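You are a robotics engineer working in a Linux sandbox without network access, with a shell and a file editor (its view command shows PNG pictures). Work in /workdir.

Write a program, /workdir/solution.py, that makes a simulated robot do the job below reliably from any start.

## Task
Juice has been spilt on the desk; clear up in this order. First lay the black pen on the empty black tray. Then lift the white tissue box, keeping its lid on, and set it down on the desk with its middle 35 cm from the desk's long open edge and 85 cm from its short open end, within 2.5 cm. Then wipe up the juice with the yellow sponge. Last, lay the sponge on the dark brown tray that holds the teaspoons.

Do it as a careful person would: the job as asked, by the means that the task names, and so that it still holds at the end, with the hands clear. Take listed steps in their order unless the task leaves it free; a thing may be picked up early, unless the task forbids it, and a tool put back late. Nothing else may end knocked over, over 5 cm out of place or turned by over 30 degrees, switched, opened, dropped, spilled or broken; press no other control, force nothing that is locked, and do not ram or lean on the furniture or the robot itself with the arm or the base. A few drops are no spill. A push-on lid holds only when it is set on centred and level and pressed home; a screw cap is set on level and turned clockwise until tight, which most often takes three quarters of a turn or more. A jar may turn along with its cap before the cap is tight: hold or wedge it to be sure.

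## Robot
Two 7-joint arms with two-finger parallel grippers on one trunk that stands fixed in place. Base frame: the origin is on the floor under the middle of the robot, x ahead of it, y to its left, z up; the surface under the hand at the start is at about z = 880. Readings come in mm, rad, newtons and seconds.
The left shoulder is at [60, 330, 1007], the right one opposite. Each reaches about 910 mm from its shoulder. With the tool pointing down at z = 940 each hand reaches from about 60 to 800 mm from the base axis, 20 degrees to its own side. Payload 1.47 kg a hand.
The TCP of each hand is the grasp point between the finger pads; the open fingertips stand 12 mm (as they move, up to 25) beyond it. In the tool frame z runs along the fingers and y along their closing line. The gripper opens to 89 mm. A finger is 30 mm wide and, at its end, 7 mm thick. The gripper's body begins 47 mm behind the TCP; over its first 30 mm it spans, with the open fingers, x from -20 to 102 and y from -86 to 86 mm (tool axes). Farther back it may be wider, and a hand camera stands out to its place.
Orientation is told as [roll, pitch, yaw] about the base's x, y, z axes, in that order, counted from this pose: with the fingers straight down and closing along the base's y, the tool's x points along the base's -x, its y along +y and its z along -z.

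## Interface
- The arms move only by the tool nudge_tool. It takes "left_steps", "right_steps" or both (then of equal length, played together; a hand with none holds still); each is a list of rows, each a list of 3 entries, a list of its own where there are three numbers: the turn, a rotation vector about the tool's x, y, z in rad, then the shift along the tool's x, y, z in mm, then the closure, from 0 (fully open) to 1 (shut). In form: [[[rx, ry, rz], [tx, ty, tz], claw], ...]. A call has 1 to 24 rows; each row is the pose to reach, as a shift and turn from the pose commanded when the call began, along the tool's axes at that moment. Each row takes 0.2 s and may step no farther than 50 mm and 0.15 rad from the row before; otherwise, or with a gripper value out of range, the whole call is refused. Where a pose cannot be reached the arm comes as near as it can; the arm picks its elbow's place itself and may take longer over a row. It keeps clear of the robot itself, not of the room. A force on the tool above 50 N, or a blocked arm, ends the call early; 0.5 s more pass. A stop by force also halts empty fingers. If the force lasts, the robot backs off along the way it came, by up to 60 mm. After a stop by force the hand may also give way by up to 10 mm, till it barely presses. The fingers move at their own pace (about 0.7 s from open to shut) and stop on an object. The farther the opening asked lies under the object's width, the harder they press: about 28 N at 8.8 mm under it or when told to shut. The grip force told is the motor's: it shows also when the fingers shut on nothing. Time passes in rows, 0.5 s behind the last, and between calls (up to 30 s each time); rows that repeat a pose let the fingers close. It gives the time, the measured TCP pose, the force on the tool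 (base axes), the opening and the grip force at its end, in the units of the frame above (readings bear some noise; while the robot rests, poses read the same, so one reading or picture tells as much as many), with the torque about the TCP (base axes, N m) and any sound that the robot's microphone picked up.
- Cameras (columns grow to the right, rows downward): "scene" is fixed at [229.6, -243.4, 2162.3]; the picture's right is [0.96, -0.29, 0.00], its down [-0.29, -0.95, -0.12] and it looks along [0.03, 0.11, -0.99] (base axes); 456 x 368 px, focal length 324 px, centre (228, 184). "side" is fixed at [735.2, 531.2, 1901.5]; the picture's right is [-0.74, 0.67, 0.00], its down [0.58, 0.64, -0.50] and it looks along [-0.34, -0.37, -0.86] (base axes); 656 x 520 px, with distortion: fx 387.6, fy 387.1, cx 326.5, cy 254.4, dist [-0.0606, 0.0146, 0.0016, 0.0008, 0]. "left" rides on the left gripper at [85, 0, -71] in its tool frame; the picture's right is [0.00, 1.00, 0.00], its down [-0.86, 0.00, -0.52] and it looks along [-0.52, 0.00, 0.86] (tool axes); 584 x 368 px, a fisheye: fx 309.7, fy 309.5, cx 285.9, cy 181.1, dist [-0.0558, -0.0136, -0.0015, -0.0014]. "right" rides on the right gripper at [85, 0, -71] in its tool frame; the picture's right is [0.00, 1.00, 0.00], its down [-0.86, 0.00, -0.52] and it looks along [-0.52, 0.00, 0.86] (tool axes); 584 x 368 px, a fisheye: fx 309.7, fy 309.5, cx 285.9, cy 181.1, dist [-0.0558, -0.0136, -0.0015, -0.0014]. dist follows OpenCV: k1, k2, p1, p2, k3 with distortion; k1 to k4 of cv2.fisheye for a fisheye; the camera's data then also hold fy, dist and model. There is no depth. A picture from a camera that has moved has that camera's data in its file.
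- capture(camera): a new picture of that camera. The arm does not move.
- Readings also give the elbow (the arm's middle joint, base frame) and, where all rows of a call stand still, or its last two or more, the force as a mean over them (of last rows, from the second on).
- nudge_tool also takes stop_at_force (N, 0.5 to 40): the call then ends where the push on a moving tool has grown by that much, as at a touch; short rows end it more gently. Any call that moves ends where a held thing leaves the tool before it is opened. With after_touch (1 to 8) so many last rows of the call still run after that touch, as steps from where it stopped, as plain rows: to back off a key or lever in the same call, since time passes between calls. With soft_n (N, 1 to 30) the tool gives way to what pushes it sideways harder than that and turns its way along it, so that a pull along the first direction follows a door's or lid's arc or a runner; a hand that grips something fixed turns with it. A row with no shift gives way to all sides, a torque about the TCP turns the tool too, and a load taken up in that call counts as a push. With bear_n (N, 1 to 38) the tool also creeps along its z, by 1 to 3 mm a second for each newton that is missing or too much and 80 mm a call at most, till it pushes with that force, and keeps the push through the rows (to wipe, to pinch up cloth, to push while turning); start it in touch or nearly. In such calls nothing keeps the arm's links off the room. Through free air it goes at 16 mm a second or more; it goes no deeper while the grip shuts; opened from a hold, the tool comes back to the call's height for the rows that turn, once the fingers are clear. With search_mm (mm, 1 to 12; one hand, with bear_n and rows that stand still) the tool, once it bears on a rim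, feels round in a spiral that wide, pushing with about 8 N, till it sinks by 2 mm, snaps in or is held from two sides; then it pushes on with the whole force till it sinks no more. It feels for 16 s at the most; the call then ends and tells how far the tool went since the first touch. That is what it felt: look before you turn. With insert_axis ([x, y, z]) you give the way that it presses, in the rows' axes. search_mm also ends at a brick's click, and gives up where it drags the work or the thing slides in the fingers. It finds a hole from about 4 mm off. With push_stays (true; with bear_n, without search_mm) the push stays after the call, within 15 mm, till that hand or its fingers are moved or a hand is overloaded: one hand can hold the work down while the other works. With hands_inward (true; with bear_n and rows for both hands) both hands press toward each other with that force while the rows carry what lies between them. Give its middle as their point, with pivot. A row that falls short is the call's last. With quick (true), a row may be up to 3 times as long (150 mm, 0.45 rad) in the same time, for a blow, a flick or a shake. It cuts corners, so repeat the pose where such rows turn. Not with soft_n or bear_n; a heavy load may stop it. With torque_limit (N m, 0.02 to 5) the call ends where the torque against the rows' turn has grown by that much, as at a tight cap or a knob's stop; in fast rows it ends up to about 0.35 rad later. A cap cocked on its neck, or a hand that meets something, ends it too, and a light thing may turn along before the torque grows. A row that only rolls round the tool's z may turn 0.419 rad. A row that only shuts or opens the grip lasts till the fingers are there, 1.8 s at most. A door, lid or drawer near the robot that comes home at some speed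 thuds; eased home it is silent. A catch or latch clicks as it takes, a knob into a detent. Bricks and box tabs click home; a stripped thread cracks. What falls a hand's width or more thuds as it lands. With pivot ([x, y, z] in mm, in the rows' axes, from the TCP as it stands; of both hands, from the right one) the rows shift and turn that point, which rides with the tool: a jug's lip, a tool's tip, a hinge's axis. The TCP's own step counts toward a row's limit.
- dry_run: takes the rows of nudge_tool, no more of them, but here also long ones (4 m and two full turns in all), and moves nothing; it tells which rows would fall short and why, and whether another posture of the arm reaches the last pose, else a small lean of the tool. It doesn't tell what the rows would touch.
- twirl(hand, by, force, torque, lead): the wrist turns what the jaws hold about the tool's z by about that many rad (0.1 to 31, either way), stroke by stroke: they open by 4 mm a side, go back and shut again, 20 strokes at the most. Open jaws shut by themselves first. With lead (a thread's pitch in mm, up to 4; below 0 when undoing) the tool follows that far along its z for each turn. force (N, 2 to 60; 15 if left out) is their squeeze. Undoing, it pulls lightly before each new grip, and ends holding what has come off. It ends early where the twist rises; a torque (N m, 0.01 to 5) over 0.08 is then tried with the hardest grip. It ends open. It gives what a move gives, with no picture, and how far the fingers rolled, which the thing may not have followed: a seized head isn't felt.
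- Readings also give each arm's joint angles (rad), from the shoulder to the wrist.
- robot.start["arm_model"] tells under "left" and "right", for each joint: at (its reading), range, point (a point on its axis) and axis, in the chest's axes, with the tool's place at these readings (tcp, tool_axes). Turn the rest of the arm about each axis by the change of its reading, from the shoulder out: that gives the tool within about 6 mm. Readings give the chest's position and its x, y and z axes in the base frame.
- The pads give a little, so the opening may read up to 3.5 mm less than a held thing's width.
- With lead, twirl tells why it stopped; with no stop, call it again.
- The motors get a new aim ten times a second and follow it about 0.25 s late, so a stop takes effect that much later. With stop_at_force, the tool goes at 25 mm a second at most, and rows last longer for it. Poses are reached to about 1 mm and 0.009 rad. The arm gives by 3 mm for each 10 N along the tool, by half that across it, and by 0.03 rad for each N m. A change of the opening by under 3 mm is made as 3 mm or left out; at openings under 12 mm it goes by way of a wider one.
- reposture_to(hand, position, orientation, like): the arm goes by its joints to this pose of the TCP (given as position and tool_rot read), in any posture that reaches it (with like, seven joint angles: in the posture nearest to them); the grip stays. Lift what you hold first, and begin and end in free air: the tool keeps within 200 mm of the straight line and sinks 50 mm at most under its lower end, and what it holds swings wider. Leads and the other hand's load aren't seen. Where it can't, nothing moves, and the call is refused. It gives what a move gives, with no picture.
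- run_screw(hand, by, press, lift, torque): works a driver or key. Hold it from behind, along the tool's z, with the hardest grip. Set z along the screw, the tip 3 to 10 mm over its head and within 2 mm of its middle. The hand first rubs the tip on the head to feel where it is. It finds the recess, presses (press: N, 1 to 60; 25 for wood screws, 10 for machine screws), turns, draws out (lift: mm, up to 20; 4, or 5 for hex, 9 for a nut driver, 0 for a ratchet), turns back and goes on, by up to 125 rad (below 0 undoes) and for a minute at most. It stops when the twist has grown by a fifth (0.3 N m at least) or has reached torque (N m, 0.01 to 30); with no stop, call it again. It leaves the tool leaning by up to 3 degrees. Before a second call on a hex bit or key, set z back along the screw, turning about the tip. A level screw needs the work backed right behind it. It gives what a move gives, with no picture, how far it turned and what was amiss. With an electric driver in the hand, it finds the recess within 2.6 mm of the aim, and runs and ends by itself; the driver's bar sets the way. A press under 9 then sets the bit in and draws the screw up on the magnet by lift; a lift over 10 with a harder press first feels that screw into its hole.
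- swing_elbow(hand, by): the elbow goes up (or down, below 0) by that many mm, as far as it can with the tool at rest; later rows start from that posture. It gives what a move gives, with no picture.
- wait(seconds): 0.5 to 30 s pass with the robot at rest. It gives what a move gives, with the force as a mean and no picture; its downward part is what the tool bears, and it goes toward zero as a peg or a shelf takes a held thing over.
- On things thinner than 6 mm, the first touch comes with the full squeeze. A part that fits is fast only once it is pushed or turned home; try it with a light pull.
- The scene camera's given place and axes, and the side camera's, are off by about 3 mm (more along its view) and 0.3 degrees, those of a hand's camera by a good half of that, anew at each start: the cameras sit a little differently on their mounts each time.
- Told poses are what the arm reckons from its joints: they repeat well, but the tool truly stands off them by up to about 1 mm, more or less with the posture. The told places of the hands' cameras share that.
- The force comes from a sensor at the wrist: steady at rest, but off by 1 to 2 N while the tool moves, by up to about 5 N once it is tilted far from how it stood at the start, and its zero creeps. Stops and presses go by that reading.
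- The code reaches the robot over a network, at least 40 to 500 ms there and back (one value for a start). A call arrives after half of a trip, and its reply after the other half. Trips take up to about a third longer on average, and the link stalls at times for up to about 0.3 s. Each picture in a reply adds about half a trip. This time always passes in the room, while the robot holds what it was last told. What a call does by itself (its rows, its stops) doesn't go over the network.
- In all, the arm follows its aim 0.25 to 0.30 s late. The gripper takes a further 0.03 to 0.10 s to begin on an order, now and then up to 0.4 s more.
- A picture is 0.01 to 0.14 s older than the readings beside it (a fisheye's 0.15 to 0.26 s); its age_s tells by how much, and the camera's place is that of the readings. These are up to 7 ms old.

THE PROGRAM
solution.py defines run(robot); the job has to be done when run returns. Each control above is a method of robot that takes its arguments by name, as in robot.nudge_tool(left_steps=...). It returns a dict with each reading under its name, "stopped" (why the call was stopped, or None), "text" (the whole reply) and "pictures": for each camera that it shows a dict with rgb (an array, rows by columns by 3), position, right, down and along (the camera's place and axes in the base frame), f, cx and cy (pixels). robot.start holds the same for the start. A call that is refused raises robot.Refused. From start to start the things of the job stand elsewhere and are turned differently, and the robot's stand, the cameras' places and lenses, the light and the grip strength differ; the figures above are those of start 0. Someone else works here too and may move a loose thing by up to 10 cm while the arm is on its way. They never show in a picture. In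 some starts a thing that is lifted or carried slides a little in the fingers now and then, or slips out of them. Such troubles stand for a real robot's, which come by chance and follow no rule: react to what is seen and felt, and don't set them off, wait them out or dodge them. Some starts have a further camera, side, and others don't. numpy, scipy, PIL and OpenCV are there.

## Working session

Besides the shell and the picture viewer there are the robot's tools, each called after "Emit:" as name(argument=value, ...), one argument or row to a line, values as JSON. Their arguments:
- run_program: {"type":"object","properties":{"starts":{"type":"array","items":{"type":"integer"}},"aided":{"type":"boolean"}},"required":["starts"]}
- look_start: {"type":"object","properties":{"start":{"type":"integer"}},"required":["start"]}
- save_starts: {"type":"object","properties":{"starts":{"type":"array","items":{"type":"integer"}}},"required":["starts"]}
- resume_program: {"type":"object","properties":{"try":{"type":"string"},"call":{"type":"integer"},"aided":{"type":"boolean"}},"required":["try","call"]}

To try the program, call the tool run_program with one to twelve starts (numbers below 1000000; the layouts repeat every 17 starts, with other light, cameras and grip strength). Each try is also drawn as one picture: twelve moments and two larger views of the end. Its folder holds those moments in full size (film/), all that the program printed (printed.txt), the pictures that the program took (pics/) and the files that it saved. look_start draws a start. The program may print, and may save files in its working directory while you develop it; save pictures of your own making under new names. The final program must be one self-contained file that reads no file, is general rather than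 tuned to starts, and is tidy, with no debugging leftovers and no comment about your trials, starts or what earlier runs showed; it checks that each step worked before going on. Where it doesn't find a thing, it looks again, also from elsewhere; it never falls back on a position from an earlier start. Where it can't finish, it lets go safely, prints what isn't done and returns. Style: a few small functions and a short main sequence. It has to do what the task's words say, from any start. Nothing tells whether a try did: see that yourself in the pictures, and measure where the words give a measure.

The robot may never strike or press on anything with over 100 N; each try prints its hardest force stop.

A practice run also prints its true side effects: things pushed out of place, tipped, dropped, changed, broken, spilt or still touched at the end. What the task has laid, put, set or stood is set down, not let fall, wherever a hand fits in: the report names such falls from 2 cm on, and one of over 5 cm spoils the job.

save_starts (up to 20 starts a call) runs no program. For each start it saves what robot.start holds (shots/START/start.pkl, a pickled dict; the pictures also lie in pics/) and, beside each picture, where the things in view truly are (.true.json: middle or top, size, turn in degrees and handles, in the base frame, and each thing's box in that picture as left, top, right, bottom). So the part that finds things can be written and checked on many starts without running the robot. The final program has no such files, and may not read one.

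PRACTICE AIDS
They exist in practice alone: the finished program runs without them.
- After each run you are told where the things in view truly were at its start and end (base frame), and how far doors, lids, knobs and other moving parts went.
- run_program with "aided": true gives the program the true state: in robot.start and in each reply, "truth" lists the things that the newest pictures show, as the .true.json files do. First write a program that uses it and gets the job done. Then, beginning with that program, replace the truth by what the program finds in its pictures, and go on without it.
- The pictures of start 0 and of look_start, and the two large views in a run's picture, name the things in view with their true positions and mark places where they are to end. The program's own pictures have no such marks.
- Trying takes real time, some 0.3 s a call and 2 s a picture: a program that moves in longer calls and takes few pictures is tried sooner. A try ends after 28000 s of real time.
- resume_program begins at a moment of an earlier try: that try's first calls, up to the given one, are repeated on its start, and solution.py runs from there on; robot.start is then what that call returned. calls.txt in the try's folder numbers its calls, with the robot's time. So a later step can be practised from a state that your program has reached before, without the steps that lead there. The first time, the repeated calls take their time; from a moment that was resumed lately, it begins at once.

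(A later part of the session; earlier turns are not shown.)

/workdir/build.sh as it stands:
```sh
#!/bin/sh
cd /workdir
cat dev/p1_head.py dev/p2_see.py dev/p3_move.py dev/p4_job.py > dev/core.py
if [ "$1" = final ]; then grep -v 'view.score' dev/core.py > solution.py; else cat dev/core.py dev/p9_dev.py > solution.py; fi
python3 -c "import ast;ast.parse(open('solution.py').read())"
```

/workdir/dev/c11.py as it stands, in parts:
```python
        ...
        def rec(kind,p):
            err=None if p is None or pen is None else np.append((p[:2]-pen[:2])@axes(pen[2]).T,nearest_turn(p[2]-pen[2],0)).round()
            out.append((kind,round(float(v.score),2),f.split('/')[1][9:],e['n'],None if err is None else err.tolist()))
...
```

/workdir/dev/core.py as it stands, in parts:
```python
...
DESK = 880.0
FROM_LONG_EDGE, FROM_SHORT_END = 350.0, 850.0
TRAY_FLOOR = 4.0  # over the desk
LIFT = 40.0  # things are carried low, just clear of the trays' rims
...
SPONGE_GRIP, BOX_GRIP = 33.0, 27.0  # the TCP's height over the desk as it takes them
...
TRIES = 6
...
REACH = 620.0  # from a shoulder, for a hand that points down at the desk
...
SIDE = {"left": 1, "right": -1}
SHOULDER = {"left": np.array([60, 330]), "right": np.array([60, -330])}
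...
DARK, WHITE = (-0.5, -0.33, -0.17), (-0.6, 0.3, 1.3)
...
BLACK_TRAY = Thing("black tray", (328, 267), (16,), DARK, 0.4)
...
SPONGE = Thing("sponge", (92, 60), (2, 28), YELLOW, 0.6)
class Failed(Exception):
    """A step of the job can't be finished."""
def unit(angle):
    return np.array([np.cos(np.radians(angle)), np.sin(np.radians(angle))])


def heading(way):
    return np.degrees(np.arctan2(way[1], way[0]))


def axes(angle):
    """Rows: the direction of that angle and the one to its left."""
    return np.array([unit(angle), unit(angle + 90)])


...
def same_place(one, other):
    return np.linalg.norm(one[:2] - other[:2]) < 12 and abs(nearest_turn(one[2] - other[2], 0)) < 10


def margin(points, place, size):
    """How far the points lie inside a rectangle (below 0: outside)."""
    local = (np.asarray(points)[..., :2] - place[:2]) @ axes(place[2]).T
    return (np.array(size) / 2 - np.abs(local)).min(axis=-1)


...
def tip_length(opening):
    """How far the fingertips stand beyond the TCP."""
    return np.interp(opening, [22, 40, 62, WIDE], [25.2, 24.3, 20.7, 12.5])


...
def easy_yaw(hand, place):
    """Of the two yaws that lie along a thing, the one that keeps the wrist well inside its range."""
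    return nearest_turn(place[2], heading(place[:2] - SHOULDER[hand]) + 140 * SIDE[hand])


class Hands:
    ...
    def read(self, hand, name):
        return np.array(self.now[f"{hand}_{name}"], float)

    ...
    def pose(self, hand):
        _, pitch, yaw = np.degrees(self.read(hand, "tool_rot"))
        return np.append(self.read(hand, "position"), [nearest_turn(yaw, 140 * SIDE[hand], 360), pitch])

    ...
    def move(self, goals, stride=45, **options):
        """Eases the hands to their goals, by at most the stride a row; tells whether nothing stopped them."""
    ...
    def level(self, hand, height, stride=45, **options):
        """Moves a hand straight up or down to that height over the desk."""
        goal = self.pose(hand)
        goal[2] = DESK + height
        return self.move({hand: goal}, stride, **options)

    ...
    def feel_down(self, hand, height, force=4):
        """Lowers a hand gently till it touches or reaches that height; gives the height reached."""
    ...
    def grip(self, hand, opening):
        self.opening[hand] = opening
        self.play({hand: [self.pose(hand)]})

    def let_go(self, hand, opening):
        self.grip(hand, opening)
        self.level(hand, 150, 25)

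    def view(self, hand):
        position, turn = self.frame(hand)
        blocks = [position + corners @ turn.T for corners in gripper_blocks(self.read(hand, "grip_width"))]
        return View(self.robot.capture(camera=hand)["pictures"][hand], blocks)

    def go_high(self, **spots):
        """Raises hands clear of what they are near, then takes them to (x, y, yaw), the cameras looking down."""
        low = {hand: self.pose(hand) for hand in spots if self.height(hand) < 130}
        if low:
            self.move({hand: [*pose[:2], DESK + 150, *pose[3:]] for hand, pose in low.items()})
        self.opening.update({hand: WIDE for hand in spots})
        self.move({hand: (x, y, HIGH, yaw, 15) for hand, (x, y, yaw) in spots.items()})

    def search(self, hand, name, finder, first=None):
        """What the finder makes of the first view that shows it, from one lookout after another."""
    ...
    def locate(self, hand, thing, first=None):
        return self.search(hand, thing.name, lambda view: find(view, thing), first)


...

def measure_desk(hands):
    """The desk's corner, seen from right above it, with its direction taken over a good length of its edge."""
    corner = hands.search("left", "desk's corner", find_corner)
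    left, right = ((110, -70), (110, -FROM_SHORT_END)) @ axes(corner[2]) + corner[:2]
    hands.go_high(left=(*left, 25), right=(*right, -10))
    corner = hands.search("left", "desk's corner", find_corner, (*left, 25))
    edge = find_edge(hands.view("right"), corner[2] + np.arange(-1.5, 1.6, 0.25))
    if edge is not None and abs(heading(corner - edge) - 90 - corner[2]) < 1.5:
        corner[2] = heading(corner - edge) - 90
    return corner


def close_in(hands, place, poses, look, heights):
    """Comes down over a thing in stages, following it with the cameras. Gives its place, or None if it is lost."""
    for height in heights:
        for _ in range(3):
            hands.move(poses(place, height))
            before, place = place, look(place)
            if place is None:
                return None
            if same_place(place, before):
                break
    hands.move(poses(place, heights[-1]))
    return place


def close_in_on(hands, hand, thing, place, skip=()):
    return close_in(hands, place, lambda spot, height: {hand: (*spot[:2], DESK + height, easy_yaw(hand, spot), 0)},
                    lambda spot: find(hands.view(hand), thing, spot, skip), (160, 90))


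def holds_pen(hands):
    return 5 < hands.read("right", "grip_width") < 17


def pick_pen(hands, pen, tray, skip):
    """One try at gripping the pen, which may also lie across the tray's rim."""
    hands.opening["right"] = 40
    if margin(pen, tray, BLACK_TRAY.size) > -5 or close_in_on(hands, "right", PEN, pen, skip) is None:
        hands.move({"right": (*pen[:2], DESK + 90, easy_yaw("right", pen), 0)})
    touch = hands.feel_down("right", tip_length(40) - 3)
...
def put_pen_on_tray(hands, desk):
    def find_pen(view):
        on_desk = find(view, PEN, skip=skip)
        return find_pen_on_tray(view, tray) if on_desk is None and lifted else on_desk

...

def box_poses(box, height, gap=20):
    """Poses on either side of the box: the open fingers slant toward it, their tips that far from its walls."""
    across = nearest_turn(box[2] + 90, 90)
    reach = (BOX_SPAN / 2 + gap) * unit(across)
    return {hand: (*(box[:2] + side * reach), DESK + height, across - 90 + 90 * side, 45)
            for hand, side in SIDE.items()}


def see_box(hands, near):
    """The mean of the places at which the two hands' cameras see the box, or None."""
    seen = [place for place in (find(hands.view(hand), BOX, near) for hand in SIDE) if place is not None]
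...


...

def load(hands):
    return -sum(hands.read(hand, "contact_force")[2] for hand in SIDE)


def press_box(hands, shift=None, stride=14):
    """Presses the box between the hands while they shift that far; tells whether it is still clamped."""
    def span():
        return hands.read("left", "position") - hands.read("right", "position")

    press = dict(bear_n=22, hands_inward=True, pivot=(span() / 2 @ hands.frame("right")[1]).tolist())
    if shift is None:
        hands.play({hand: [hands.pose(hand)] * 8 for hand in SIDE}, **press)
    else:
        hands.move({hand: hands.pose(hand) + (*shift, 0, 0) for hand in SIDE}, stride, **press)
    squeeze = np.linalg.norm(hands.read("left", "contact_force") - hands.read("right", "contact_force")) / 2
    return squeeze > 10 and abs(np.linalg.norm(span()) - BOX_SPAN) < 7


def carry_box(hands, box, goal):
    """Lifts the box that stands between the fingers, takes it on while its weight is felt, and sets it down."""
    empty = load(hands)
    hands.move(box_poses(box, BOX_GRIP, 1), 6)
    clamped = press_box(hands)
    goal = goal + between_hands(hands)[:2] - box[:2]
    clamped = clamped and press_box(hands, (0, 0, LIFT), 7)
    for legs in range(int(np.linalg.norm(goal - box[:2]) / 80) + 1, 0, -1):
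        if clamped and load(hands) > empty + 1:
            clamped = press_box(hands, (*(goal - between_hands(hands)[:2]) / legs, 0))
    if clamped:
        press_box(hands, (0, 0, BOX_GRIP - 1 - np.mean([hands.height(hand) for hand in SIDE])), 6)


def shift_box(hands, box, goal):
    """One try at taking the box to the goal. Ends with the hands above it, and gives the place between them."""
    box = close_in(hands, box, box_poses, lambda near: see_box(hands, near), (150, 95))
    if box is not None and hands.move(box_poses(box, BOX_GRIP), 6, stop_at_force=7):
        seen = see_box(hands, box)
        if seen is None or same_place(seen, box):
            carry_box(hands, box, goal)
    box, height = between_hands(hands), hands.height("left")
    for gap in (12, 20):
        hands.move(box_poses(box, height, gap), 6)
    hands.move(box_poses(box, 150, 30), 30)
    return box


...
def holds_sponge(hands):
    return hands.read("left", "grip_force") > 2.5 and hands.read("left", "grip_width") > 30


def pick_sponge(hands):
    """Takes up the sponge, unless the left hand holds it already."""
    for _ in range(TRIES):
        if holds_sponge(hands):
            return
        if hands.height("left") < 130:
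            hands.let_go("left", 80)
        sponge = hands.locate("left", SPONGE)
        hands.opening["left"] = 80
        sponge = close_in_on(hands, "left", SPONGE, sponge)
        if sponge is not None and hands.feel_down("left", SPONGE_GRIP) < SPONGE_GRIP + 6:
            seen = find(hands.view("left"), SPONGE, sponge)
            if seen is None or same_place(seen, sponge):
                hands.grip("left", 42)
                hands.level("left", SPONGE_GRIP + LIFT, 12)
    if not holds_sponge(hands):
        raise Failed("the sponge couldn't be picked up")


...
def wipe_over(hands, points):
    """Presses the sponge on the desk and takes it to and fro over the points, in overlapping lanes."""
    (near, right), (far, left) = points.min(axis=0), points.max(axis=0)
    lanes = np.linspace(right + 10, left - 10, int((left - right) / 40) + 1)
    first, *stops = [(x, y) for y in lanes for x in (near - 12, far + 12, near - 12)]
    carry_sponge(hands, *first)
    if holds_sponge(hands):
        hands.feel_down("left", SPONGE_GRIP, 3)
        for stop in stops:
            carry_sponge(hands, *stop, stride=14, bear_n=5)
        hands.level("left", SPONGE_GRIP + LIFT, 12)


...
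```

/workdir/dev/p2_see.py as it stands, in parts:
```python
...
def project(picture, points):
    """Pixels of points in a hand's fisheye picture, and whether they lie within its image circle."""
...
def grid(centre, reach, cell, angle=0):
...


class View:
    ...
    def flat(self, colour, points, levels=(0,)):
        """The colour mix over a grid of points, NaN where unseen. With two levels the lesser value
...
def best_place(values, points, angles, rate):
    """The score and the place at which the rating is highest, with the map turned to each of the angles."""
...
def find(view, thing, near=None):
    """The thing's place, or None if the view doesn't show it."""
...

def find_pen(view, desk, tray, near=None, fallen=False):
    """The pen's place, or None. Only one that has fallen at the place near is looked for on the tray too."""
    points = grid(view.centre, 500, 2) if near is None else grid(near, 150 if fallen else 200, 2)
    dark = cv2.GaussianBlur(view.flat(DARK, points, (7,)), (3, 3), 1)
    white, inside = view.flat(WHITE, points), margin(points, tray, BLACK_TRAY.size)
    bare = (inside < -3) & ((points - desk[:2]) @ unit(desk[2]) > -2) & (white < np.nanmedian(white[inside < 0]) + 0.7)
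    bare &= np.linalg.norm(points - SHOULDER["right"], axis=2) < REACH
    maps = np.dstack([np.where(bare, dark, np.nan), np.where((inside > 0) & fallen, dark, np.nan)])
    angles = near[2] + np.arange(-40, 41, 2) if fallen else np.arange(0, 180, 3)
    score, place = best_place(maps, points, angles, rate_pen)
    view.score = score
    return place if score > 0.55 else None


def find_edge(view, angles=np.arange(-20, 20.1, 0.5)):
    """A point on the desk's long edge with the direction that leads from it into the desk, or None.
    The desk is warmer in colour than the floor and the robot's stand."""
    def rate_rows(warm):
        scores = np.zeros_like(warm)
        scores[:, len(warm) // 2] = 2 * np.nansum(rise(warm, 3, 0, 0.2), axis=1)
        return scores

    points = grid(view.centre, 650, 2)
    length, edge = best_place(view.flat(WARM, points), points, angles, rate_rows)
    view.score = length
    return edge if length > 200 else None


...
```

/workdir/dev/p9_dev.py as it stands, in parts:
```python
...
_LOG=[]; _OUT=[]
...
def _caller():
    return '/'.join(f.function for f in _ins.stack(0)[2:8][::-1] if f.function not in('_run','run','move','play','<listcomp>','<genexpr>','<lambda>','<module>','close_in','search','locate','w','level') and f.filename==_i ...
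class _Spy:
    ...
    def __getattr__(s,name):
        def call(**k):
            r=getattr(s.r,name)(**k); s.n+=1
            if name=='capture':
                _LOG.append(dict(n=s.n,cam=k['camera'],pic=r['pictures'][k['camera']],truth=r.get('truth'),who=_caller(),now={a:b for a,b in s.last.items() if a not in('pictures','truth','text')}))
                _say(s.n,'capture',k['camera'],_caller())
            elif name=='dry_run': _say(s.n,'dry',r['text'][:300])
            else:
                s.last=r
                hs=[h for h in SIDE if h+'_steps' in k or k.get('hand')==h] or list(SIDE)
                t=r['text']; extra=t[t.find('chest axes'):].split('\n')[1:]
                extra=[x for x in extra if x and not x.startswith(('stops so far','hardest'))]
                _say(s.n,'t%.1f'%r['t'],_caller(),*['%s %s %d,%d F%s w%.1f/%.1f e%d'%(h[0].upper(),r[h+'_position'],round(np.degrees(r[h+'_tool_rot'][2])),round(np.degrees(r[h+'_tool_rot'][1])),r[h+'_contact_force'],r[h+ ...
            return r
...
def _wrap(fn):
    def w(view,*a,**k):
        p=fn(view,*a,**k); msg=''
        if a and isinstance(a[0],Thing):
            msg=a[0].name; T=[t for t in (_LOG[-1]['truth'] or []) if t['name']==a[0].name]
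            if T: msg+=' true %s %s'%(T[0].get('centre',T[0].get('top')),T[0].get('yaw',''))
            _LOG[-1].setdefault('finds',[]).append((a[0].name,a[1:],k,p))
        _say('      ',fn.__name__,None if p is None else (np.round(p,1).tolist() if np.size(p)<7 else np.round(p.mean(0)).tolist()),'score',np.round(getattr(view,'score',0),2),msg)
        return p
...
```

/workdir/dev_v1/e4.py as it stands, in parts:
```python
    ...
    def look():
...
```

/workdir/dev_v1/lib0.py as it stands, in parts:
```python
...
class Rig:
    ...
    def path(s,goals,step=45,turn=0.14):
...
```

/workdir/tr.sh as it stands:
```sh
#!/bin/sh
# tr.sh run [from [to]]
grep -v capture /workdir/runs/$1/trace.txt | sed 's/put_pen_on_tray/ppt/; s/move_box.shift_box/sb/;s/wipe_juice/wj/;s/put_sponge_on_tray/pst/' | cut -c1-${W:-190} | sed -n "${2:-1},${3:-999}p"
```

View /workdir/start0/pics/000_side.png

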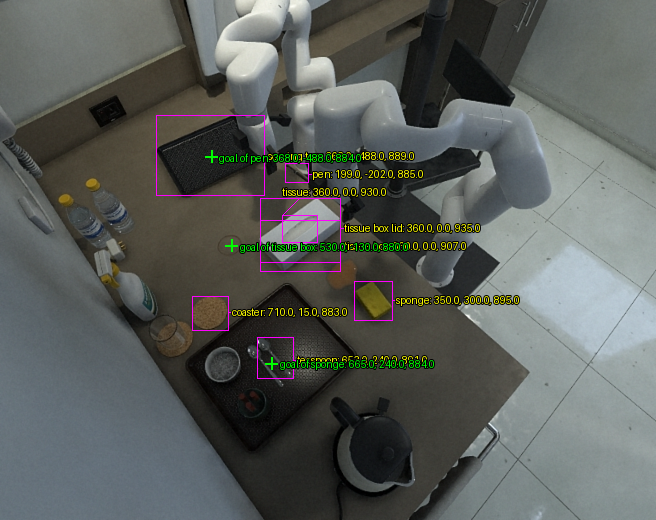

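```bash
cd /workdir; W=230 ./tr.sh 010_start9; cat dev/c11.py
```

```text
1 t2.4 stand_clear/go_high L [369.6, 340.1, 1245.3] 25,15 F[0.1, -0.1, -0.2] w88.8/0.0 e1303 R [370.3, -300.2, 1244.6] -15,15 F[0.1, -0.3, -0.3] w88.8/0.1 e1303 
       find_edge [233.7, 340.5, 0.0] score 460.17 
       find_corner [233.7, 716.5, 0.0] score 1.34 
3 t6.5 measure_desk/measure_desk/go_high L [343.7, 640.1, 1245.6] 25,15 F[-0.1, -0.2, 0.1] w88.8/0.0 e1231 R [342.7, -133.0, 1244.8] -10,15 F[-0.1, -0.2, -0.2] w88.8/0.1 e1303 
       find_edge [231.7, 640.1, 0.5] score 264.56 
       find_corner [231.1, 716.1, 0.5] score 1.52 
       find_edge [229.5, -133.9, 0.0] score 656.99 
       desk [231.08, 716.07, -0.1] goal [579.5, -134.6]
6 t9.0 ppt/go_high R [370.7, -300.3, 1244.8] -15,15 F[-0.4, -0.7, 0.2] w88.8/0.0 e1302 
       find [399.1, -468.3, 25.0] score 1.0 black tray true [400.0, -468.0, 884.0] 25.0
       find [347.4, -193.2, 20.0] score 0.71 pen true [353.0, -195.0, 885.0] 20.0
9 t15.5 ppt/pick_pen/close_in_on R [351.8, -214.6, 1080.8] -131,3 F[0.0, 0.1, 0.0] w39.6/0.1 e1279 
10 t17.3 ppt/pick_pen/close_in_on R [347.4, -193.3, 1039.8] -160,0 F[0.2, -0.5, 0.4] w39.6/0.0 e1282 
       find [355.1, -196.7, 21.0] score 0.58 pen true [353.0, -195.0, 885.0] 20.0
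12 t18.8 ppt/pick_pen/close_in_on R [354.9, -197.1, 969.9] -159,0 F[0.0, -0.5, 0.2] w39.6/0.1 e1286 
       find [353.3, -196.0, 19.0] score 0.56 pen true [353.0, -195.0, 885.0] 20.0
14 t19.8 ppt/pick_pen/close_in_on R [354.1, -196.3, 970.0] -161,0 F[-0.2, 0.1, 0.0] w39.6/0.0 e1287 
15 t24.7 ppt/pick_pen/feel_down R [354.2, -196.1, 904.4] -161,0 F[-0.4, -0.5, 0.5] w39.6/0.0 e1294 stopped in row 21 (right hand): touch
16 t25.6 ppt/pick_pen R [354.1, -196.2, 906.4] -161,0 F[0.3, -0.5, -0.3] w39.6/0.1 e1293 
17 t27.0 ppt/pick_pen/grip R [354.1, -196.3, 906.5] -161,0 F[-0.4, -0.5, -0.1] w10.0/28.2 e1293 
18 t28.8 ppt/lay_pen R [353.9, -196.1, 949.4] -161,0 F[-0.1, -0.2, -0.3] w10.0/27.5 e1289 
19 t32.9 ppt/lay_pen R [398.3, -468.6, 948.4] -161,0 F[-0.2, -0.4, -0.2] w10.0/27.6 e1298 
20 t36.0 ppt/lay_pen/feel_down R [398.2, -468.1, 910.2] -161,0 F[-0.3, -0.1, 0.5] w10.0/27.8 e1301 stopped in row 12 (right hand): touch
21 t36.8 ppt/lay_pen R [398.2, -468.1, 912.0] -161,1 F[-0.2, -0.4, -0.1] w10.0/28.0 e1302 
22 t38.2 ppt/let_go/grip R [398.3, -468.0, 912.0] -161,0 F[0.2, -0.4, -0.3] w34.8/0.0 e1302 
23 t40.4 ppt/let_go R [398.3, -468.5, 1029.9] -161,0 F[0.1, -0.4, -0.3] w34.8/0.1 e1296 
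24 t45.8 ppt/go_high R [377.0, -334.0, 1202.6] -44,12 F[0.1, -0.7, 0.1] w88.4/0.0 e1299 
25 t47.7 ppt/go_high R [369.4, -300.5, 1246.0] -15,15 F[0.0, -0.8, -0.6] w88.4/0.1 e1303 
       find [398.3, -466.9, 25.0] score 1.0 black tray true [400.0, -468.0, 884.0] 25.0
27 t50.2 move_box/go_high R [330.3, -109.5, 1244.8] -10,15 F[0.2, -0.1, -0.3] w88.4/0.0 e1302 
       find [407.6, 4.0, 0.0] score 0.94 tissue box true [410.0, 0.0, 907.0] 180.0
29 t55.4 sb L [406.4, 97.1, 1029.7] 90,45 F[-0.1, -0.2, 0.0] w88.8/0.0 e1169 R [407.7, -90.4, 1029.7] -90,45 F[0.2, 0.0, 0.7] w88.4/0.1 e1296 
       find [417.1, -4.0, 0.0] score 0.93 tissue box true [410.0, 0.0, 907.0] 180.0
       find [414.6, 8.0, 0.0] score 0.92 tissue box true [410.0, 0.0, 907.0] 180.0
32 t57.0 sb L [416.1, 94.8, 974.9] 90,45 F[0.1, 0.0, 0.0] w88.8/0.0 e1167 R [416.1, -90.5, 974.4] -90,45 F[0.3, -0.3, 1.0] w88.4/0.0 e1302 
       find [407.4, 5.3, 179.0] score 0.91 tissue box true [410.0, 0.0, 907.0] 180.0
       find [406.3, 6.0, 0.0] score 0.84 tissue box true [410.0, 0.0, 907.0] 180.0
35 t58.2 sb L [408.6, 98.6, 975.1] 89,45 F[0.0, -0.2, 0.0] w88.8/0.0 e1163 R [405.8, -87.9, 975.8] -91,45 F[0.6, -1.1, 0.6] w88.4/0.0 e1300 
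36 t62.6 sb L [407.1, 98.8, 907.2] 89,45 F[-0.1, -0.3, -0.1] w88.8/0.1 e1166 R [405.8, -86.5, 906.5] -91,45 F[0.2, -0.5, 0.8] w88.4/0.0 e1304 
       find None score 0.5 tissue box true [410.0, 0.0, 907.0] 180.0
       find None score 0.46 tissue box true [410.0, 0.0, 907.0] 180.0
39 t64.7 sb/carry_box L [407.3, 80.0, 907.1] 89,45 F[-0.2, -0.2, -0.2] w88.8/0.1 e1171 R [406.5, -68.5, 906.4] -90,45 F[0.4, -1.0, 0.7] w88.8/0.2 e1304 
40 t67.0 sb/carry_box/press_box L [411.0, 77.3, 907.1] 90,45 F[-1.0, 21.5, 1.0] w89.2/1.0 e1172 R [409.5, -68.4, 906.4] -91,45 F[0.0, -21.8, 0.5] w89.2/1.8 e1303 
41 t69.4 sb/carry_box/press_box L [411.0, 77.4, 946.5] 89,45 F[0.1, 21.4, -1.4] w89.2/0.3 e1174 R [408.8, -68.1, 945.8] -91,45 F[-0.1, -22.0, -0.8] w89.2/1.7 e1304 
42 t71.7 sb/carry_box/press_box L [469.3, 30.5, 945.5] 90,45 F[0.1, 19.1, -1.6] w89.2/0.5 e1183 R [467.5, -114.9, 946.1] -91,45 F[-0.2, -19.6, -1.1] w89.2/2.0 e1303 
43 t74.0 sb/carry_box/press_box L [527.6, -16.6, 945.1] 90,45 F[0.3, 18.9, -2.0] w89.2/0.8 e1175 R [524.5, -161.7, 947.2] -91,45 F[0.0, -19.6, -0.5] w89.5/2.4 e1294 
44 t76.2 sb/carry_box/press_box L [584.5, -63.6, 944.6] 90,45 F[-1.3, 19.6, -1.9] w89.2/1.2 e1155 R [582.1, -208.7, 947.4] -91,45 F[1.6, -20.5, -0.1] w89.5/2.5 e1274 
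45 t79.1 sb/carry_box/press_box L [586.1, -64.7, 908.4] 90,45 F[-1.8, 21.8, 2.3] w89.5/1.6 e1141 R [583.8, -209.7, 907.4] -91,44 F[1.4, -23.0, -0.2] w89.9/3.0 e1265 
46 t80.5 sb L [581.8, -61.3, 907.4] 89,45 F[0.0, 5.4, -0.6] w89.2/1.3 e1138 R [580.2, -207.2, 907.2] -91,45 F[0.5, -6.5, -0.9] w88.8/0.5 e1263 
47 t82.3 sb L [584.6, -48.3, 909.3] 89,45 F[-0.2, -0.3, -0.1] w88.8/0.0 e1137 R [583.0, -225.5, 908.5] -91,45 F[0.3, 0.0, 0.8] w88.4/0.0 e1263 
48 t84.5 sb L [586.1, -34.4, 1030.0] 89,45 F[0.0, -0.2, -0.2] w88.8/0.0 e1177 R [583.5, -239.9, 1030.9] -91,45 F[0.6, -0.5, 0.8] w88.4/0.1 e1282 
       find [590.4, -137.2, 0.0] score 0.92 tissue box true [585.0, -134.0, 907.0] 179.0
       find [582.4, -124.7, 180.0] score 0.91 tissue box true [585.0, -134.0, 907.0] 179.0
51 t89.0 stand_clear/go_high L [369.3, 339.1, 1245.9] 25,15 F[0.2, 0.0, 0.1] w88.8/0.0 e1228 R [370.6, -299.5, 1245.5] -15,15 F[0.0, -0.1, -0.1] w88.4/0.0 e1304 
52 t92.3 go_high L [480.0, 169.5, 1243.6] 90,15 F[0.0, 0.0, 0.1] w88.8/0.1 e1276 
       find [726.0, 237.9, 0.0] score 0.8 brown tray true [715.0, 240.0, 884.0] 180.0
       find_brown_tray [[726.0, 237.9, 0.0], [626.0, 193.9, 90.0]] score 0.8 
54 t96.2 wj/go_high L [369.8, 340.3, 1245.0] 25,15 F[-0.1, 0.0, 0.1] w88.8/0.0 e1231 
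       find_juice [402.0, 176.0] score 0.22 
56 t98.4 wj/go_high R [399.3, -150.1, 1245.8] -10,15 F[0.0, -0.1, 0.0] w88.4/0.1 e1293 
       find [402.0, 297.8, 79.0] score 0.93 sponge true [400.0, 300.0, 895.0] 
58 t101.9 wj/pick_sponge/close_in_on L [400.6, 297.0, 1039.4] 79,0 F[0.2, 0.0, -0.1] w79.9/0.0 e1206 
       find [400.5, 298.1, 79.0] score 0.93 sponge true [400.0, 300.0, 895.0] 
60 t103.4 wj/pick_sponge/close_in_on L [400.8, 297.6, 970.6] 79,0 F[-0.4, -0.2, -0.1] w79.9/0.0 e1193 
       find [399.9, 295.1, 78.0] score 0.94 sponge true [400.0, 300.0, 895.0] 
62 t104.4 wj/pick_sponge/close_in_on L [399.6, 296.2, 970.1] 78,0 F[0.0, 0.2, 0.0] w79.9/0.0 e1191 
63 t108.6 wj/pick_sponge/feel_down L [400.2, 295.5, 913.1] 78,0 F[0.0, 0.0, 0.0] w79.9/0.1 e1187 
       find None score 0.54 sponge true [400.0, 300.0, 895.0] 
65 t110.2 wj/pick_sponge/grip L [400.2, 295.7, 915.0] 78,0 F[-0.2, 0.0, 3.9] w43.3/6.6 e1187 
66 t112.4 wj/pick_sponge L [399.9, 295.2, 950.6] 78,0 F[0.0, 0.1, -0.3] w43.7/5.6 e1189 
67 t115.0 wj/wipe_over/carry_sponge L [337.7, 152.0, 950.7] 90,0 F[0.1, 0.2, -0.1] w43.7/5.7 e1240 
68 t118.0 wj/wipe_over/feel_down L [338.4, 151.4, 917.5] 90,0 F[-0.5, 0.3, 1.5] w43.3/6.3 e1243 stopped in row 12 (left hand): touch
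69 t121.4 wj/wipe_over/carry_sponge L [459.3, 151.0, 913.2] 90,0 F[-2.9, 0.4, 4.4] w43.7/7.3 e1269 
70 t124.7 wj/wipe_over/carry_sponge L [341.5, 151.1, 912.5] 90,0 F[3.3, 0.2, 5.0] w43.7/6.7 e1253 
71 t126.7 wj/wipe_over/carry_sponge L [336.4, 205.7, 912.2] 90,1 F[0.3, -3.2, 5.0] w43.7/7.4 e1226 
72 t130.1 wj/wipe_over/carry_sponge L [459.1, 209.3, 912.2] 90,0 F[-3.4, 0.0, 5.0] w43.7/7.2 e1268 
73 t133.4 wj/wipe_over/carry_sponge L [341.3, 207.4, 912.4] 90,0 F[3.4, -0.1, 4.9] w43.7/6.4 e1237 
74 t135.2 wj/wipe_over L [339.2, 207.0, 950.0] 90,0 F[0.1, 0.3, -0.3] w42.9/5.5 e1235 
75 t137.6 wj/carry_sponge L [399.4, 327.9, 949.8] 90,0 F[-0.1, 0.0, -0.1] w42.9/5.3 e1215 
77 t141.6 pst/carry_sponge L [625.2, 191.9, 949.9] 90,0 F[0.1, 0.3, -0.1] w42.9/5.0 e1210 
78 t144.6 pst/feel_down L [625.9, 192.3, 920.4] 90,0 F[0.0, 0.4, 2.3] w43.3/7.0 e1202 stopped in row 11 (left hand): touch
79 t146.0 pst/let_go/grip L [625.4, 192.6, 919.7] 90,0 F[0.1, 0.2, 0.0] w78.4/0.0 e1202 
80 t148.0 pst/let_go L [624.7, 192.0, 1029.7] 90,0 F[0.1, 0.2, -0.1] w78.4/0.0 e1220 
81 t150.5 pst/go_high L [479.6, 168.9, 1244.9] 90,15 F[0.2, 0.1, -0.4] w88.8/0.0 e1278 
       find [724.6, 237.8, 0.0] score 0.81 brown tray true [715.0, 240.0, 884.0] 180.0
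       find_brown_tray [[724.6, 237.8, 0.0], [624.6, 167.8, 90.0]] score 0.81 
       find [628.8, 198.0, 90.0] score 0.95 sponge true [625.0, 196.0, 899.0] 
84 t154.8 stand_clear/go_high L [370.5, 341.0, 1244.9] 25,15 F[0.2, 0.1, -0.1] w88.8/0.2 e1230 R [370.3, -300.1, 1245.4] -15,15 F[0.2, -0.8, -0.1] w88.4/0.2 e1304 
import sys,pickle,cv2,numpy as np,glob,time
sys.path.insert(0,'dev'); from core import *; from c2 import mk
from multiprocessing import Pool
cv2.setNumThreads(1)
def job(f):
    log=pickle.load(open(f,'rb')); out=[]; rng=np.random.default_rng(1)
    D=[t for l in log for t in (l['truth'] or []) if t['name']=='desk top'][0]; desk=np.array([D['top'][0]-358,D['top'][1]+795,0])
    tr=[t for l in log for t in (l['truth'] or []) if t['name']=='black tray'][0]; tray=np.append(tr['top'][:2],tr['yaw'])
    for e in log:
        if e['cam']!='right' or not ('put_pen' in e['who'] or 'move_box/locate' in e['who']) or 'lay_pen' in e['who']: continue
        if e['finds'][0][0]=='black tray' and e['n']<10: continue
        if 'start10' in f and e['n']>95: continue
        T=[t for t in e['truth'] if t['name']=='pen']
        v=mk(e); high=e['pic']['position'][2]>1200
        pen=np.append(T[0]['centre'][:2],T[0]['yaw']) if T else None
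        on=T and margin(pen,tray,BLACK_TRAY.size)>0
        def rec(kind,p):
            err=None if p is None or pen is None else np.append((p[:2]-pen[:2])@axes(pen[2]).T,nearest_turn(p[2]-pen[2],0)).round()
            out.append((kind,round(float(v.score),2),f.split('/')[1][9:],e['n'],None if err is None else err.tolist()))
        if high:
            rec('neg' if on or not T else 'high',find_pen(v,desk,tray))
            if on: rec('fallen',find_pen(v,desk,tray,pen+rng.uniform(-20,20,3),True))
        elif T and not on:
            rec('near',find_pen(v,desk,tray,pen+rng.uniform(-8,8,3)))
            rec('nearneg',find_pen(v,desk,tray,pen+[0,240,0]))
    return out
if __name__=='__main__':
    fs=[f for f in sorted(glob.glob('runs/0*/log.pkl')) if f.split('/')[1][:3]>='008']
    R=sum(Pool().map(job,fs),[])
    for w in ('high','near','fallen','neg','nearneg'):
        Q=sorted([r[1:] for r in R if r[0]==w],key=lambda r:r[0],reverse='neg' in w)
        print(w,len(Q),Q[:(22 if w=='fallen' else 5)])
        if 'neg' not in w: print('   maxerr',np.abs([r[3] for r in Q if r[3]]).max(0))
```

```bash
cd /workdir && python3 - <<'EOF'
import re
p='dev/p2_see.py'; s=open(p).read()
old=s[s.index('def find_pen(view'):s.index('def find_edge')]
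new='''def find_pen(view, desk, tray, near=None, fallen=False):
    """The pen's place, or None. Only one that has fallen at the place near is looked for on the tray too."""
    points = grid(view.centre, 500, 2) if near is None else grid(near, 150, 2)
    dark = cv2.GaussianBlur(view.flat(DARK, points, (7,)), (3, 3), 1)
    white, inside = view.flat(WHITE, points), margin(points, tray, BLACK_TRAY.size)
    bare = (inside < -3) & ((points - desk[:2]) @ unit(desk[2]) > -2) & np.isfinite(white)
    bare &= np.linalg.norm(points - SHOULDER["right"], axis=2) < REACH
    if bare.any():
        bare &= white < np.percentile(white[bare], 30) + 0.8
    maps = np.dstack([np.where(bare, dark, np.nan), np.where((inside > 0) & fallen, dark, np.nan)])
    angles = near[2] + np.arange(-40, 41, 2) if fallen else np.arange(0, 180, 3)
    score, place = best_place(maps, points, angles, rate_pen)
    view.score = score
    return place if score > 0.55 else None


'''
s=s.replace(old,new); open(p,'w').write(s)

p='dev/p4_job.py'; s=open(p).read()
old=s[s.index('def measure_desk'):s.index('def box_poses')]
new='''def measure_desk(hands):
    """The desk's corner, seen from close by, with its direction taken over a good length of its edge."""
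    corner = hands.search("left", "desk's corner", find_corner)
    left, right = ((60, -120), (110, -FROM_SHORT_END)) @ axes(corner[2]) + corner[:2]
    hands.go_high(left=(*left, 90), right=(*right, -10))
    corner = hands.search("left", "desk's corner", find_corner, (*left, 90))
    edge = find_edge(hands.view("right"), corner[2] + np.arange(-1.5, 1.6, 0.25))
    if edge is not None and abs(heading(corner - edge) - 90 - corner[2]) < 1.5:
        corner[2] = heading(corner - edge) - 90
    return corner


def close_in(hands, place, poses, look, heights):
    """Comes down over a thing in stages, following it with the cameras. Gives its place, or None if it is lost."""
    for height in heights:
        for _ in range(3):
            hands.move(poses(place, height))
            before, place = place, look(place)
            if place is None:
                return None
            if same_place(place, before):
                break
    hands.move(poses(place, heights[-1]))
    return place


def hover(hands, hand, place, finder):
    """Brings one hand close over a thing, ready to take it; tells whether it is still in sight."""
    return close_in(hands, place, lambda spot, height: {hand: (*spot[:2], DESK + height, easy_yaw(hand, spot), 0)},
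                    lambda near: finder(hands.view(hand), near), (160, 90)) is not None


def load(hands):
    return -sum(hands.read(hand, "contact_force")[2] for hand in SIDE)


def holds_pen(hands):
    return 5 < hands.read("right", "grip_width") < 17


def on_tray(pen, tray):
    """How far each of the pen's ends lies inside the black tray."""
    return margin(pen[:2] + np.outer([-70, 70], unit(pen[2])), tray, BLACK_TRAY.size)


def pick_pen(hands, desk, tray, pen):
    """One try at gripping the pen, which may also lie across the tray's rim."""
    hands.opening["right"] = 40
    across_rim = on_tray(pen, tray).max() > 0
    if hover(hands, "right", pen, lambda view, near: find_pen(view, desk, tray, near, across_rim)) or across_rim:
        touch = hands.feel_down("right", tip_length(40) - 3)
        hands.level("right", touch + 2)
        if touch < tip_length(40) + 20:
            hands.grip("right", 0)
    return holds_pen(hands)


def lay_pen(hands, tray):
    """Takes the gripped pen to the middle of the tray, unless something heavier has come up with it."""
    rest, empty = tip_length(0) + TRAY_FLOOR, load(hands)
    hands.level("right", rest + LIFT, 12)
    if holds_pen(hands) and load(hands) < empty + 2:
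        hands.move({"right": (*tray[:2], *hands.pose("right")[2:])}, 25)
    if holds_pen(hands):
        hands.level("right", hands.feel_down("right", rest - 3) + 2)


def seek_pen(hands, desk, tray, lost):
    """Looks for the pen on the desk, and first round the place where it left the fingers, if it did."""
    def finder(view):
        pen = None if lost is None else find_pen(view, desk, tray, lost, fallen=True)
        return find_pen(view, desk, tray) if pen is None else pen

    return hands.search("right", "pen", finder, None if lost is None else (*lost[:2], -90))


def put_pen_on_tray(hands, desk):
    tray, lost = hands.locate("right", BLACK_TRAY), None
    for _ in range(TRIES):
        pen = seek_pen(hands, desk, tray, lost)
        if on_tray(pen, tray).min() > 5:
            return
        if pick_pen(hands, desk, tray, pen):
            lay_pen(hands, tray)
            lost = hands.pose("right")[[0, 1, 3]]
        laid = holds_pen(hands)
        hands.let_go("right", 35)
        tray = hands.locate("right", BLACK_TRAY)
        if laid and on_tray(lost, tray).min() > 30:
            return
    raise Failed("the pen couldn't be brought to the tray")


'''
s=s.replace(old,new)
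s=s.replace('''def load(hands):
    return -sum(hands.read(hand, "contact_force")[2] for hand in SIDE)


def press_box''','def press_box')
s=s.replace('''        seen = see_box(hands, box)
        if seen is None or same_place(seen, box):
            carry_box(hands, box, goal)
''','''        carry_box(hands, box, goal)
''')
old=s[s.index('        sponge = close_in_on(hands, "left"'):s.index('    if not holds_sponge(hands):\n        raise Failed("the sponge couldn\'t be picked up")')]
new='''        if (hover(hands, "left", sponge, lambda view, near: find(view, SPONGE, near))
                and hands.feel_down("left", SPONGE_GRIP) < SPONGE_GRIP + 6):
            hands.grip("left", 42)
            hands.level("left", SPONGE_GRIP + LIFT, 12)
'''
s=s.replace(old,new)
s=s.replace("lanes = np.linspace(right + 10, left - 10, int((left - right) / 40) + 1)","lanes = np.linspace(right - 5, left + 5, int((left - right) / 50) + 2)")
open(p,'w').write(s)

p='dev/p9_dev.py'; s=open(p).read()
s=s.replace('find_pen_on_tray','find_pen')
s=s.replace("""        if a and isinstance(a[0],Thing):""","""        if fn.__name__=='find_pen':
            T=[t for t in (_LOG[-1]['truth'] or []) if t['name']=='pen']; msg='near' if len(a)>2 else ''
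            if k.get('fallen') or (len(a)>3 and a[3]): msg='fallen'
            if T: msg+=' true %s %s'%(T[0].get('centre'),T[0].get('yaw',''))
            _LOG[-1].setdefault('finds',[]).append(('pen',a,k,p))
        if a and isinstance(a[0],Thing):""")
s=s.replace("""r[h+'_elbow'][2]) for h in hs],""","""r[h+'_elbow'][2])+(' T%s'%r[h+'_ft_torque'] if 'hands_inward' in k else '') for h in hs],""")
s=s.replace("'close_in','search'","'close_in','hover','finder','search'")
open(p,'w').write(s)
EOF
./build.sh && python3 -m pyflakes dev/core.py 2>&1 | head; time python3 dev/c11.py
```

```text
python3.13: No module named pyflakes
high 25 [(0.71, '0', 4, [-4.0, 1.0, -4.0]), (0.74, '3', 4, [-4.0, 4.0, -2.0]), (0.89, '1', 16, [-3.0, 4.0, -2.0]), (0.89, '1', 17, [-3.0, 4.0, -2.0]), (0.93, '5', 4, [-7.0, 3.0, 1.0])]
   maxerr [8. 7. 4.]
near 42 [(0.66, '10', 13, [-9.0, -3.0, -1.0]), (0.68, '9', 11, [1.0, -3.0, 1.0]), (0.74, '10', 11, [11.0, -2.0, 2.0]), (0.76, '13', 13, [1.0, 3.0, -1.0]), (0.77, '9', 13, [-4.0, -3.0, -2.0])]
   maxerr [15.  8.  4.]
fallen 36 [(0.47, '1', 35, None), (0.48, '10', 33, None), (0.48, '10', 73, None), (0.48, '10', 77, None), (0.49, '6', 35, None), (0.49, '10', 40, None), (0.49, '10', 66, None), (0.51, '1', 33, None), (0.52, '5', 22, None), (0.53, '16', 26, None), (0.54, '10', 26, None), (0.54, '12', 24, None), (0.55, '2', 24, None), (0.57, '10', 59, [-3.0, -2.0, -1.0]), (0.67, '10', 89, [-3.0, -2.0, 0.0]), (0.72, '0', 22, [-3.0, 4.0, -0.0]), (0.72, '5', 24, [-17.0, 5.0, -0.0]), (0.74, '7', 23, [-3.0, -0.0, -0.0]), (0.83, '4', 25, [-5.0, 14.0, -0.0]), (0.85, '4', 23, [-2.0, 10.0, -0.0]), (0.89, '3', 35, [-2.0, 5.0, 0.0]), (0.92, '6', 37, [-6.0, -1.0, 0.0])]
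   maxerr [17. 14.  1.]
neg 36 [(0.43, '5', 22, None), (0.38, '10', 59, None), (0.37, '7', 21, None), (0.37, '13', 38, None), (0.37, '14', 25, None)]
nearneg 42 [(0.96, '5', 6, [62.0, -236.0, 49.0]), (0.92, '8', 6, [-7.0, -234.0, 38.0]), (0.89, '7', 6, [-11.0, 222.0, 28.0]), (0.8, '4', 7, [46.0, -330.0, 21.0]), (0.73, '10', 11, [33.0, 276.0, 8.0])]
real	1m14.173s
user	1m47.584s
sys	0m3.172s
```

```bash
cd /workdir && cat > dev/c12.py <<'EOF'
import sys,pickle,cv2,numpy as np
sys.path.insert(0,'dev'); from core import *; from c2 import mk
ims=[]
for r,n in (('009_start5',6),('009_start8',6),('009_start4',7)):
    log=pickle.load(open(f'runs/{r}/log.pkl','rb'))
    D=[t for l in log for t in (l['truth'] or []) if t['name']=='desk top'][0]; desk=np.array([D['top'][0]-358,D['top'][1]+795,0])
    tr=[t for l in log for t in (l['truth'] or []) if t['name']=='black tray'][0]; tray=np.append(tr['top'][:2],tr['yaw'])
    e=[e for e in log if e['n']==n][0]; v=mk(e)
    T=[t for t in e['truth'] if t['name']=='pen']; pen=np.append(T[0]['centre'][:2],T[0]['yaw'])
    p=find_pen(v,desk,tray,pen+[0,240,0]); print(r,pen,p,v.score)
    im=np.clip(e['pic']['rgb'][...,::-1]*1.3,0,255).astype(np.uint8).copy()
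    if p is not None:
        px,_=project(e['pic'],np.array([[*q,887] for q in p[:2]+np.outer([-70,70],unit(p[2]))]))
        for q in px: cv2.circle(im,tuple(q.astype(int)),4,(0,0,255),1)
    pts=grid(pen+[0,240,0],150,2); w=v.flat(WHITE,pts); print(np.nanpercentile(w,[5,30,50,70,95]))
    w=cv2.resize(np.nan_to_num((w-np.nanmin(w))*90).clip(0,255).astype(np.uint8),(368,368))
    ims.append(np.hstack([im,cv2.cvtColor(w,cv2.COLOR_GRAY2BGR)]))
cv2.imwrite('pics/c12.png',np.vstack(ims))
EOF
python3 dev/c12.py
```

```text
009_start5 [ 269. -148.  128.] [416.80566388  46.20168424 177.        ] 0.9607767
[4.34600086 5.00601993 5.09559941 5.13231902 5.18976336]
009_start8 [ 253. -133.  142.] [403.  47.   0.] 0.9154669
[4.06230588 5.03710213 5.11965942 5.1563581  5.17645023]
009_start4 [ 295. -227.  165.] [335.73664693 103.75530617   6.        ] 0.8010727
[3.88252244 4.22721415 4.36205769 4.97570925 5.15769663]
```

View /workdir/pics/c12.png

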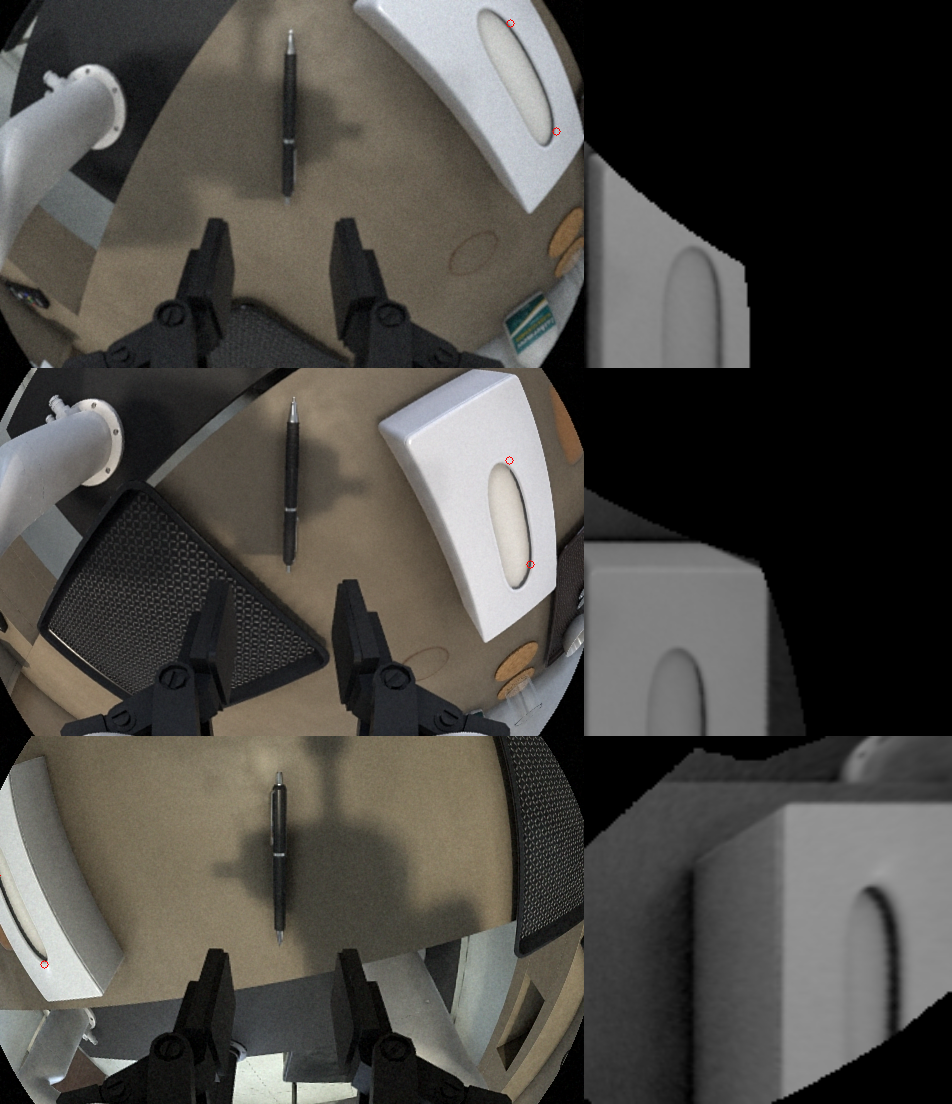

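```bash
cd /workdir && python3 - <<'EOF'
p='dev/p2_see.py'; s=open(p).read()
s=s.replace("np.percentile(white[bare], 30) + 0.8","np.median(white[bare]) + 0.65")
open(p,'w').write(s)
p='dev/c11.py'; s=open(p).read()
s=s.replace("            rec('nearneg',find_pen(v,desk,tray,pen+[0,240,0]))","            for a in (30,90,150,270): rec('off',find_pen(v,desk,tray,pen+[*100*unit(a),0]))")
s=s.replace("'neg','nearneg')","'neg','off')").replace("(22 if w=='fallen' else 5)","5")
s+="    print([r for r in R if r[0]=='off' and r[4] and np.abs(r[4]).max()>20])\n"
open(p,'w').write(s)
EOF
./build.sh && python3 dev/c11.py
```

```text
high 25 [(0.71, '0', 4, [-4.0, 1.0, -4.0]), (0.73, '3', 4, [-4.0, 4.0, -2.0]), (0.8, '1', 16, [-2.0, 3.0, 1.0]), (0.83, '1', 17, [-3.0, 4.0, -2.0]), (0.89, '13', 22, [0.0, 7.0, -1.0])]
   maxerr [8. 7. 4.]
near 42 [(0.66, '10', 13, [-9.0, -3.0, -1.0]), (0.68, '9', 11, [1.0, -3.0, 1.0]), (0.74, '10', 11, [11.0, -2.0, 2.0]), (0.76, '13', 13, [1.0, 3.0, -1.0]), (0.77, '9', 13, [-4.0, -3.0, -2.0])]
   maxerr [12.  8.  4.]
fallen 36 [(0.47, '1', 35, None), (0.48, '10', 33, None), (0.48, '10', 73, None), (0.48, '10', 77, None), (0.49, '6', 35, None)]
   maxerr [17. 14.  1.]
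neg 36 [(0.43, '5', 22, None), (0.38, '10', 59, None), (0.37, '7', 21, None), (0.37, '13', 38, None), (0.37, '14', 25, None)]
off 168 [(0.61, '10', 13, [-7.0, -2.0, -1.0]), (0.61, '10', 13, [-6.0, -2.0, -1.0]), (0.63, '10', 13, [-6.0, -2.0, -1.0]), (0.63, '9', 11, [-1.0, -2.0, 1.0]), (0.64, '10', 13, [46.0, -2.0, 2.0])]
   maxerr [54.  9. 10.]
[('off', 0.94, '0', 6, [-30.0, 2.0, -4.0]), ('off', 0.93, '0', 8, [-30.0, 0.0, -4.0]), ('off', 0.91, '0', 8, [39.0, -0.0, 2.0]), ('off', 0.92, '1', 6, [48.0, 2.0, 4.0]), ('off', 0.84, '1', 8, [-50.0, 1.0, -5.0]), ('off', 0.93, '1', 8, [50.0, 4.0, 7.0]), ('off', 0.85, '1', 21, [54.0, -0.0, 4.0]), ('off', 0.98, '2', 6, [46.0, 2.0, -3.0]), ('off', 0.98, '2', 8, [40.0, 2.0, -3.0]), ('off', 0.92, '3', 6, [47.0, 2.0, 7.0]), ('off', 0.91, '3', 8, [51.0, 3.0, 7.0]), ('off', 0.88, '3', 19, [48.0, 5.0, 7.0]), ('off', 0.9, '3', 21, [51.0, 5.0, 10.0]), ('off', 0.9, '5', 8, [-23.0, 3.0, -2.0]), ('off', 0.93, '6', 20, [-25.0, -1.0, -2.0]), ('off', 0.91, '6', 22, [-25.0, -1.0, -2.0]), ('off', 0.96, '7', 6, [50.0, -4.0, -8.0]), ('off', 0.99, '7', 8, [51.0, 1.0, 4.0]), ('off', 0.93, '8', 8, [-32.0, 3.0, -4.0]), ('off', 0.84, '10', 11, [53.0, -3.0, -1.0]), ('off', 0.64, '10', 13, [46.0, -2.0, 2.0]), ('off', 0.92, '11', 12, [-44.0, 3.0, 4.0]), ('off', 0.98, '11', 14, [-31.0, 6.0, 1.0]), ('off', 0.87, '12', 10, [52.0, 8.0, 10.0]), ('off', 0.87, '12', 12, [52.0, 8.0, 10.0]), ('off', 0.97, '13', 11, [51.0, 0.0, -4.0]), ('off', 0.98, '13', 13, [51.0, 2.0, -4.0]), ('off', 0.97, '13', 24, [49.0, 3.0, -1.0]), ('off', 0.95, '13', 26, [51.0, 5.0, -1.0]), ('off', 0.9, '13', 26, [-50.0, 2.0, 5.0]), ('off', 0.93, '14', 11, [-47.0, 3.0, -4.0]), ('off', 0.93, '14', 13, [-41.0, 2.0, -4.0]), ('off', 0.95, '15', 11, [51.0, 4.0, -6.0]), ('off', 0.87, '16', 13, [-22.0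, 2.0, -3.0])]
```

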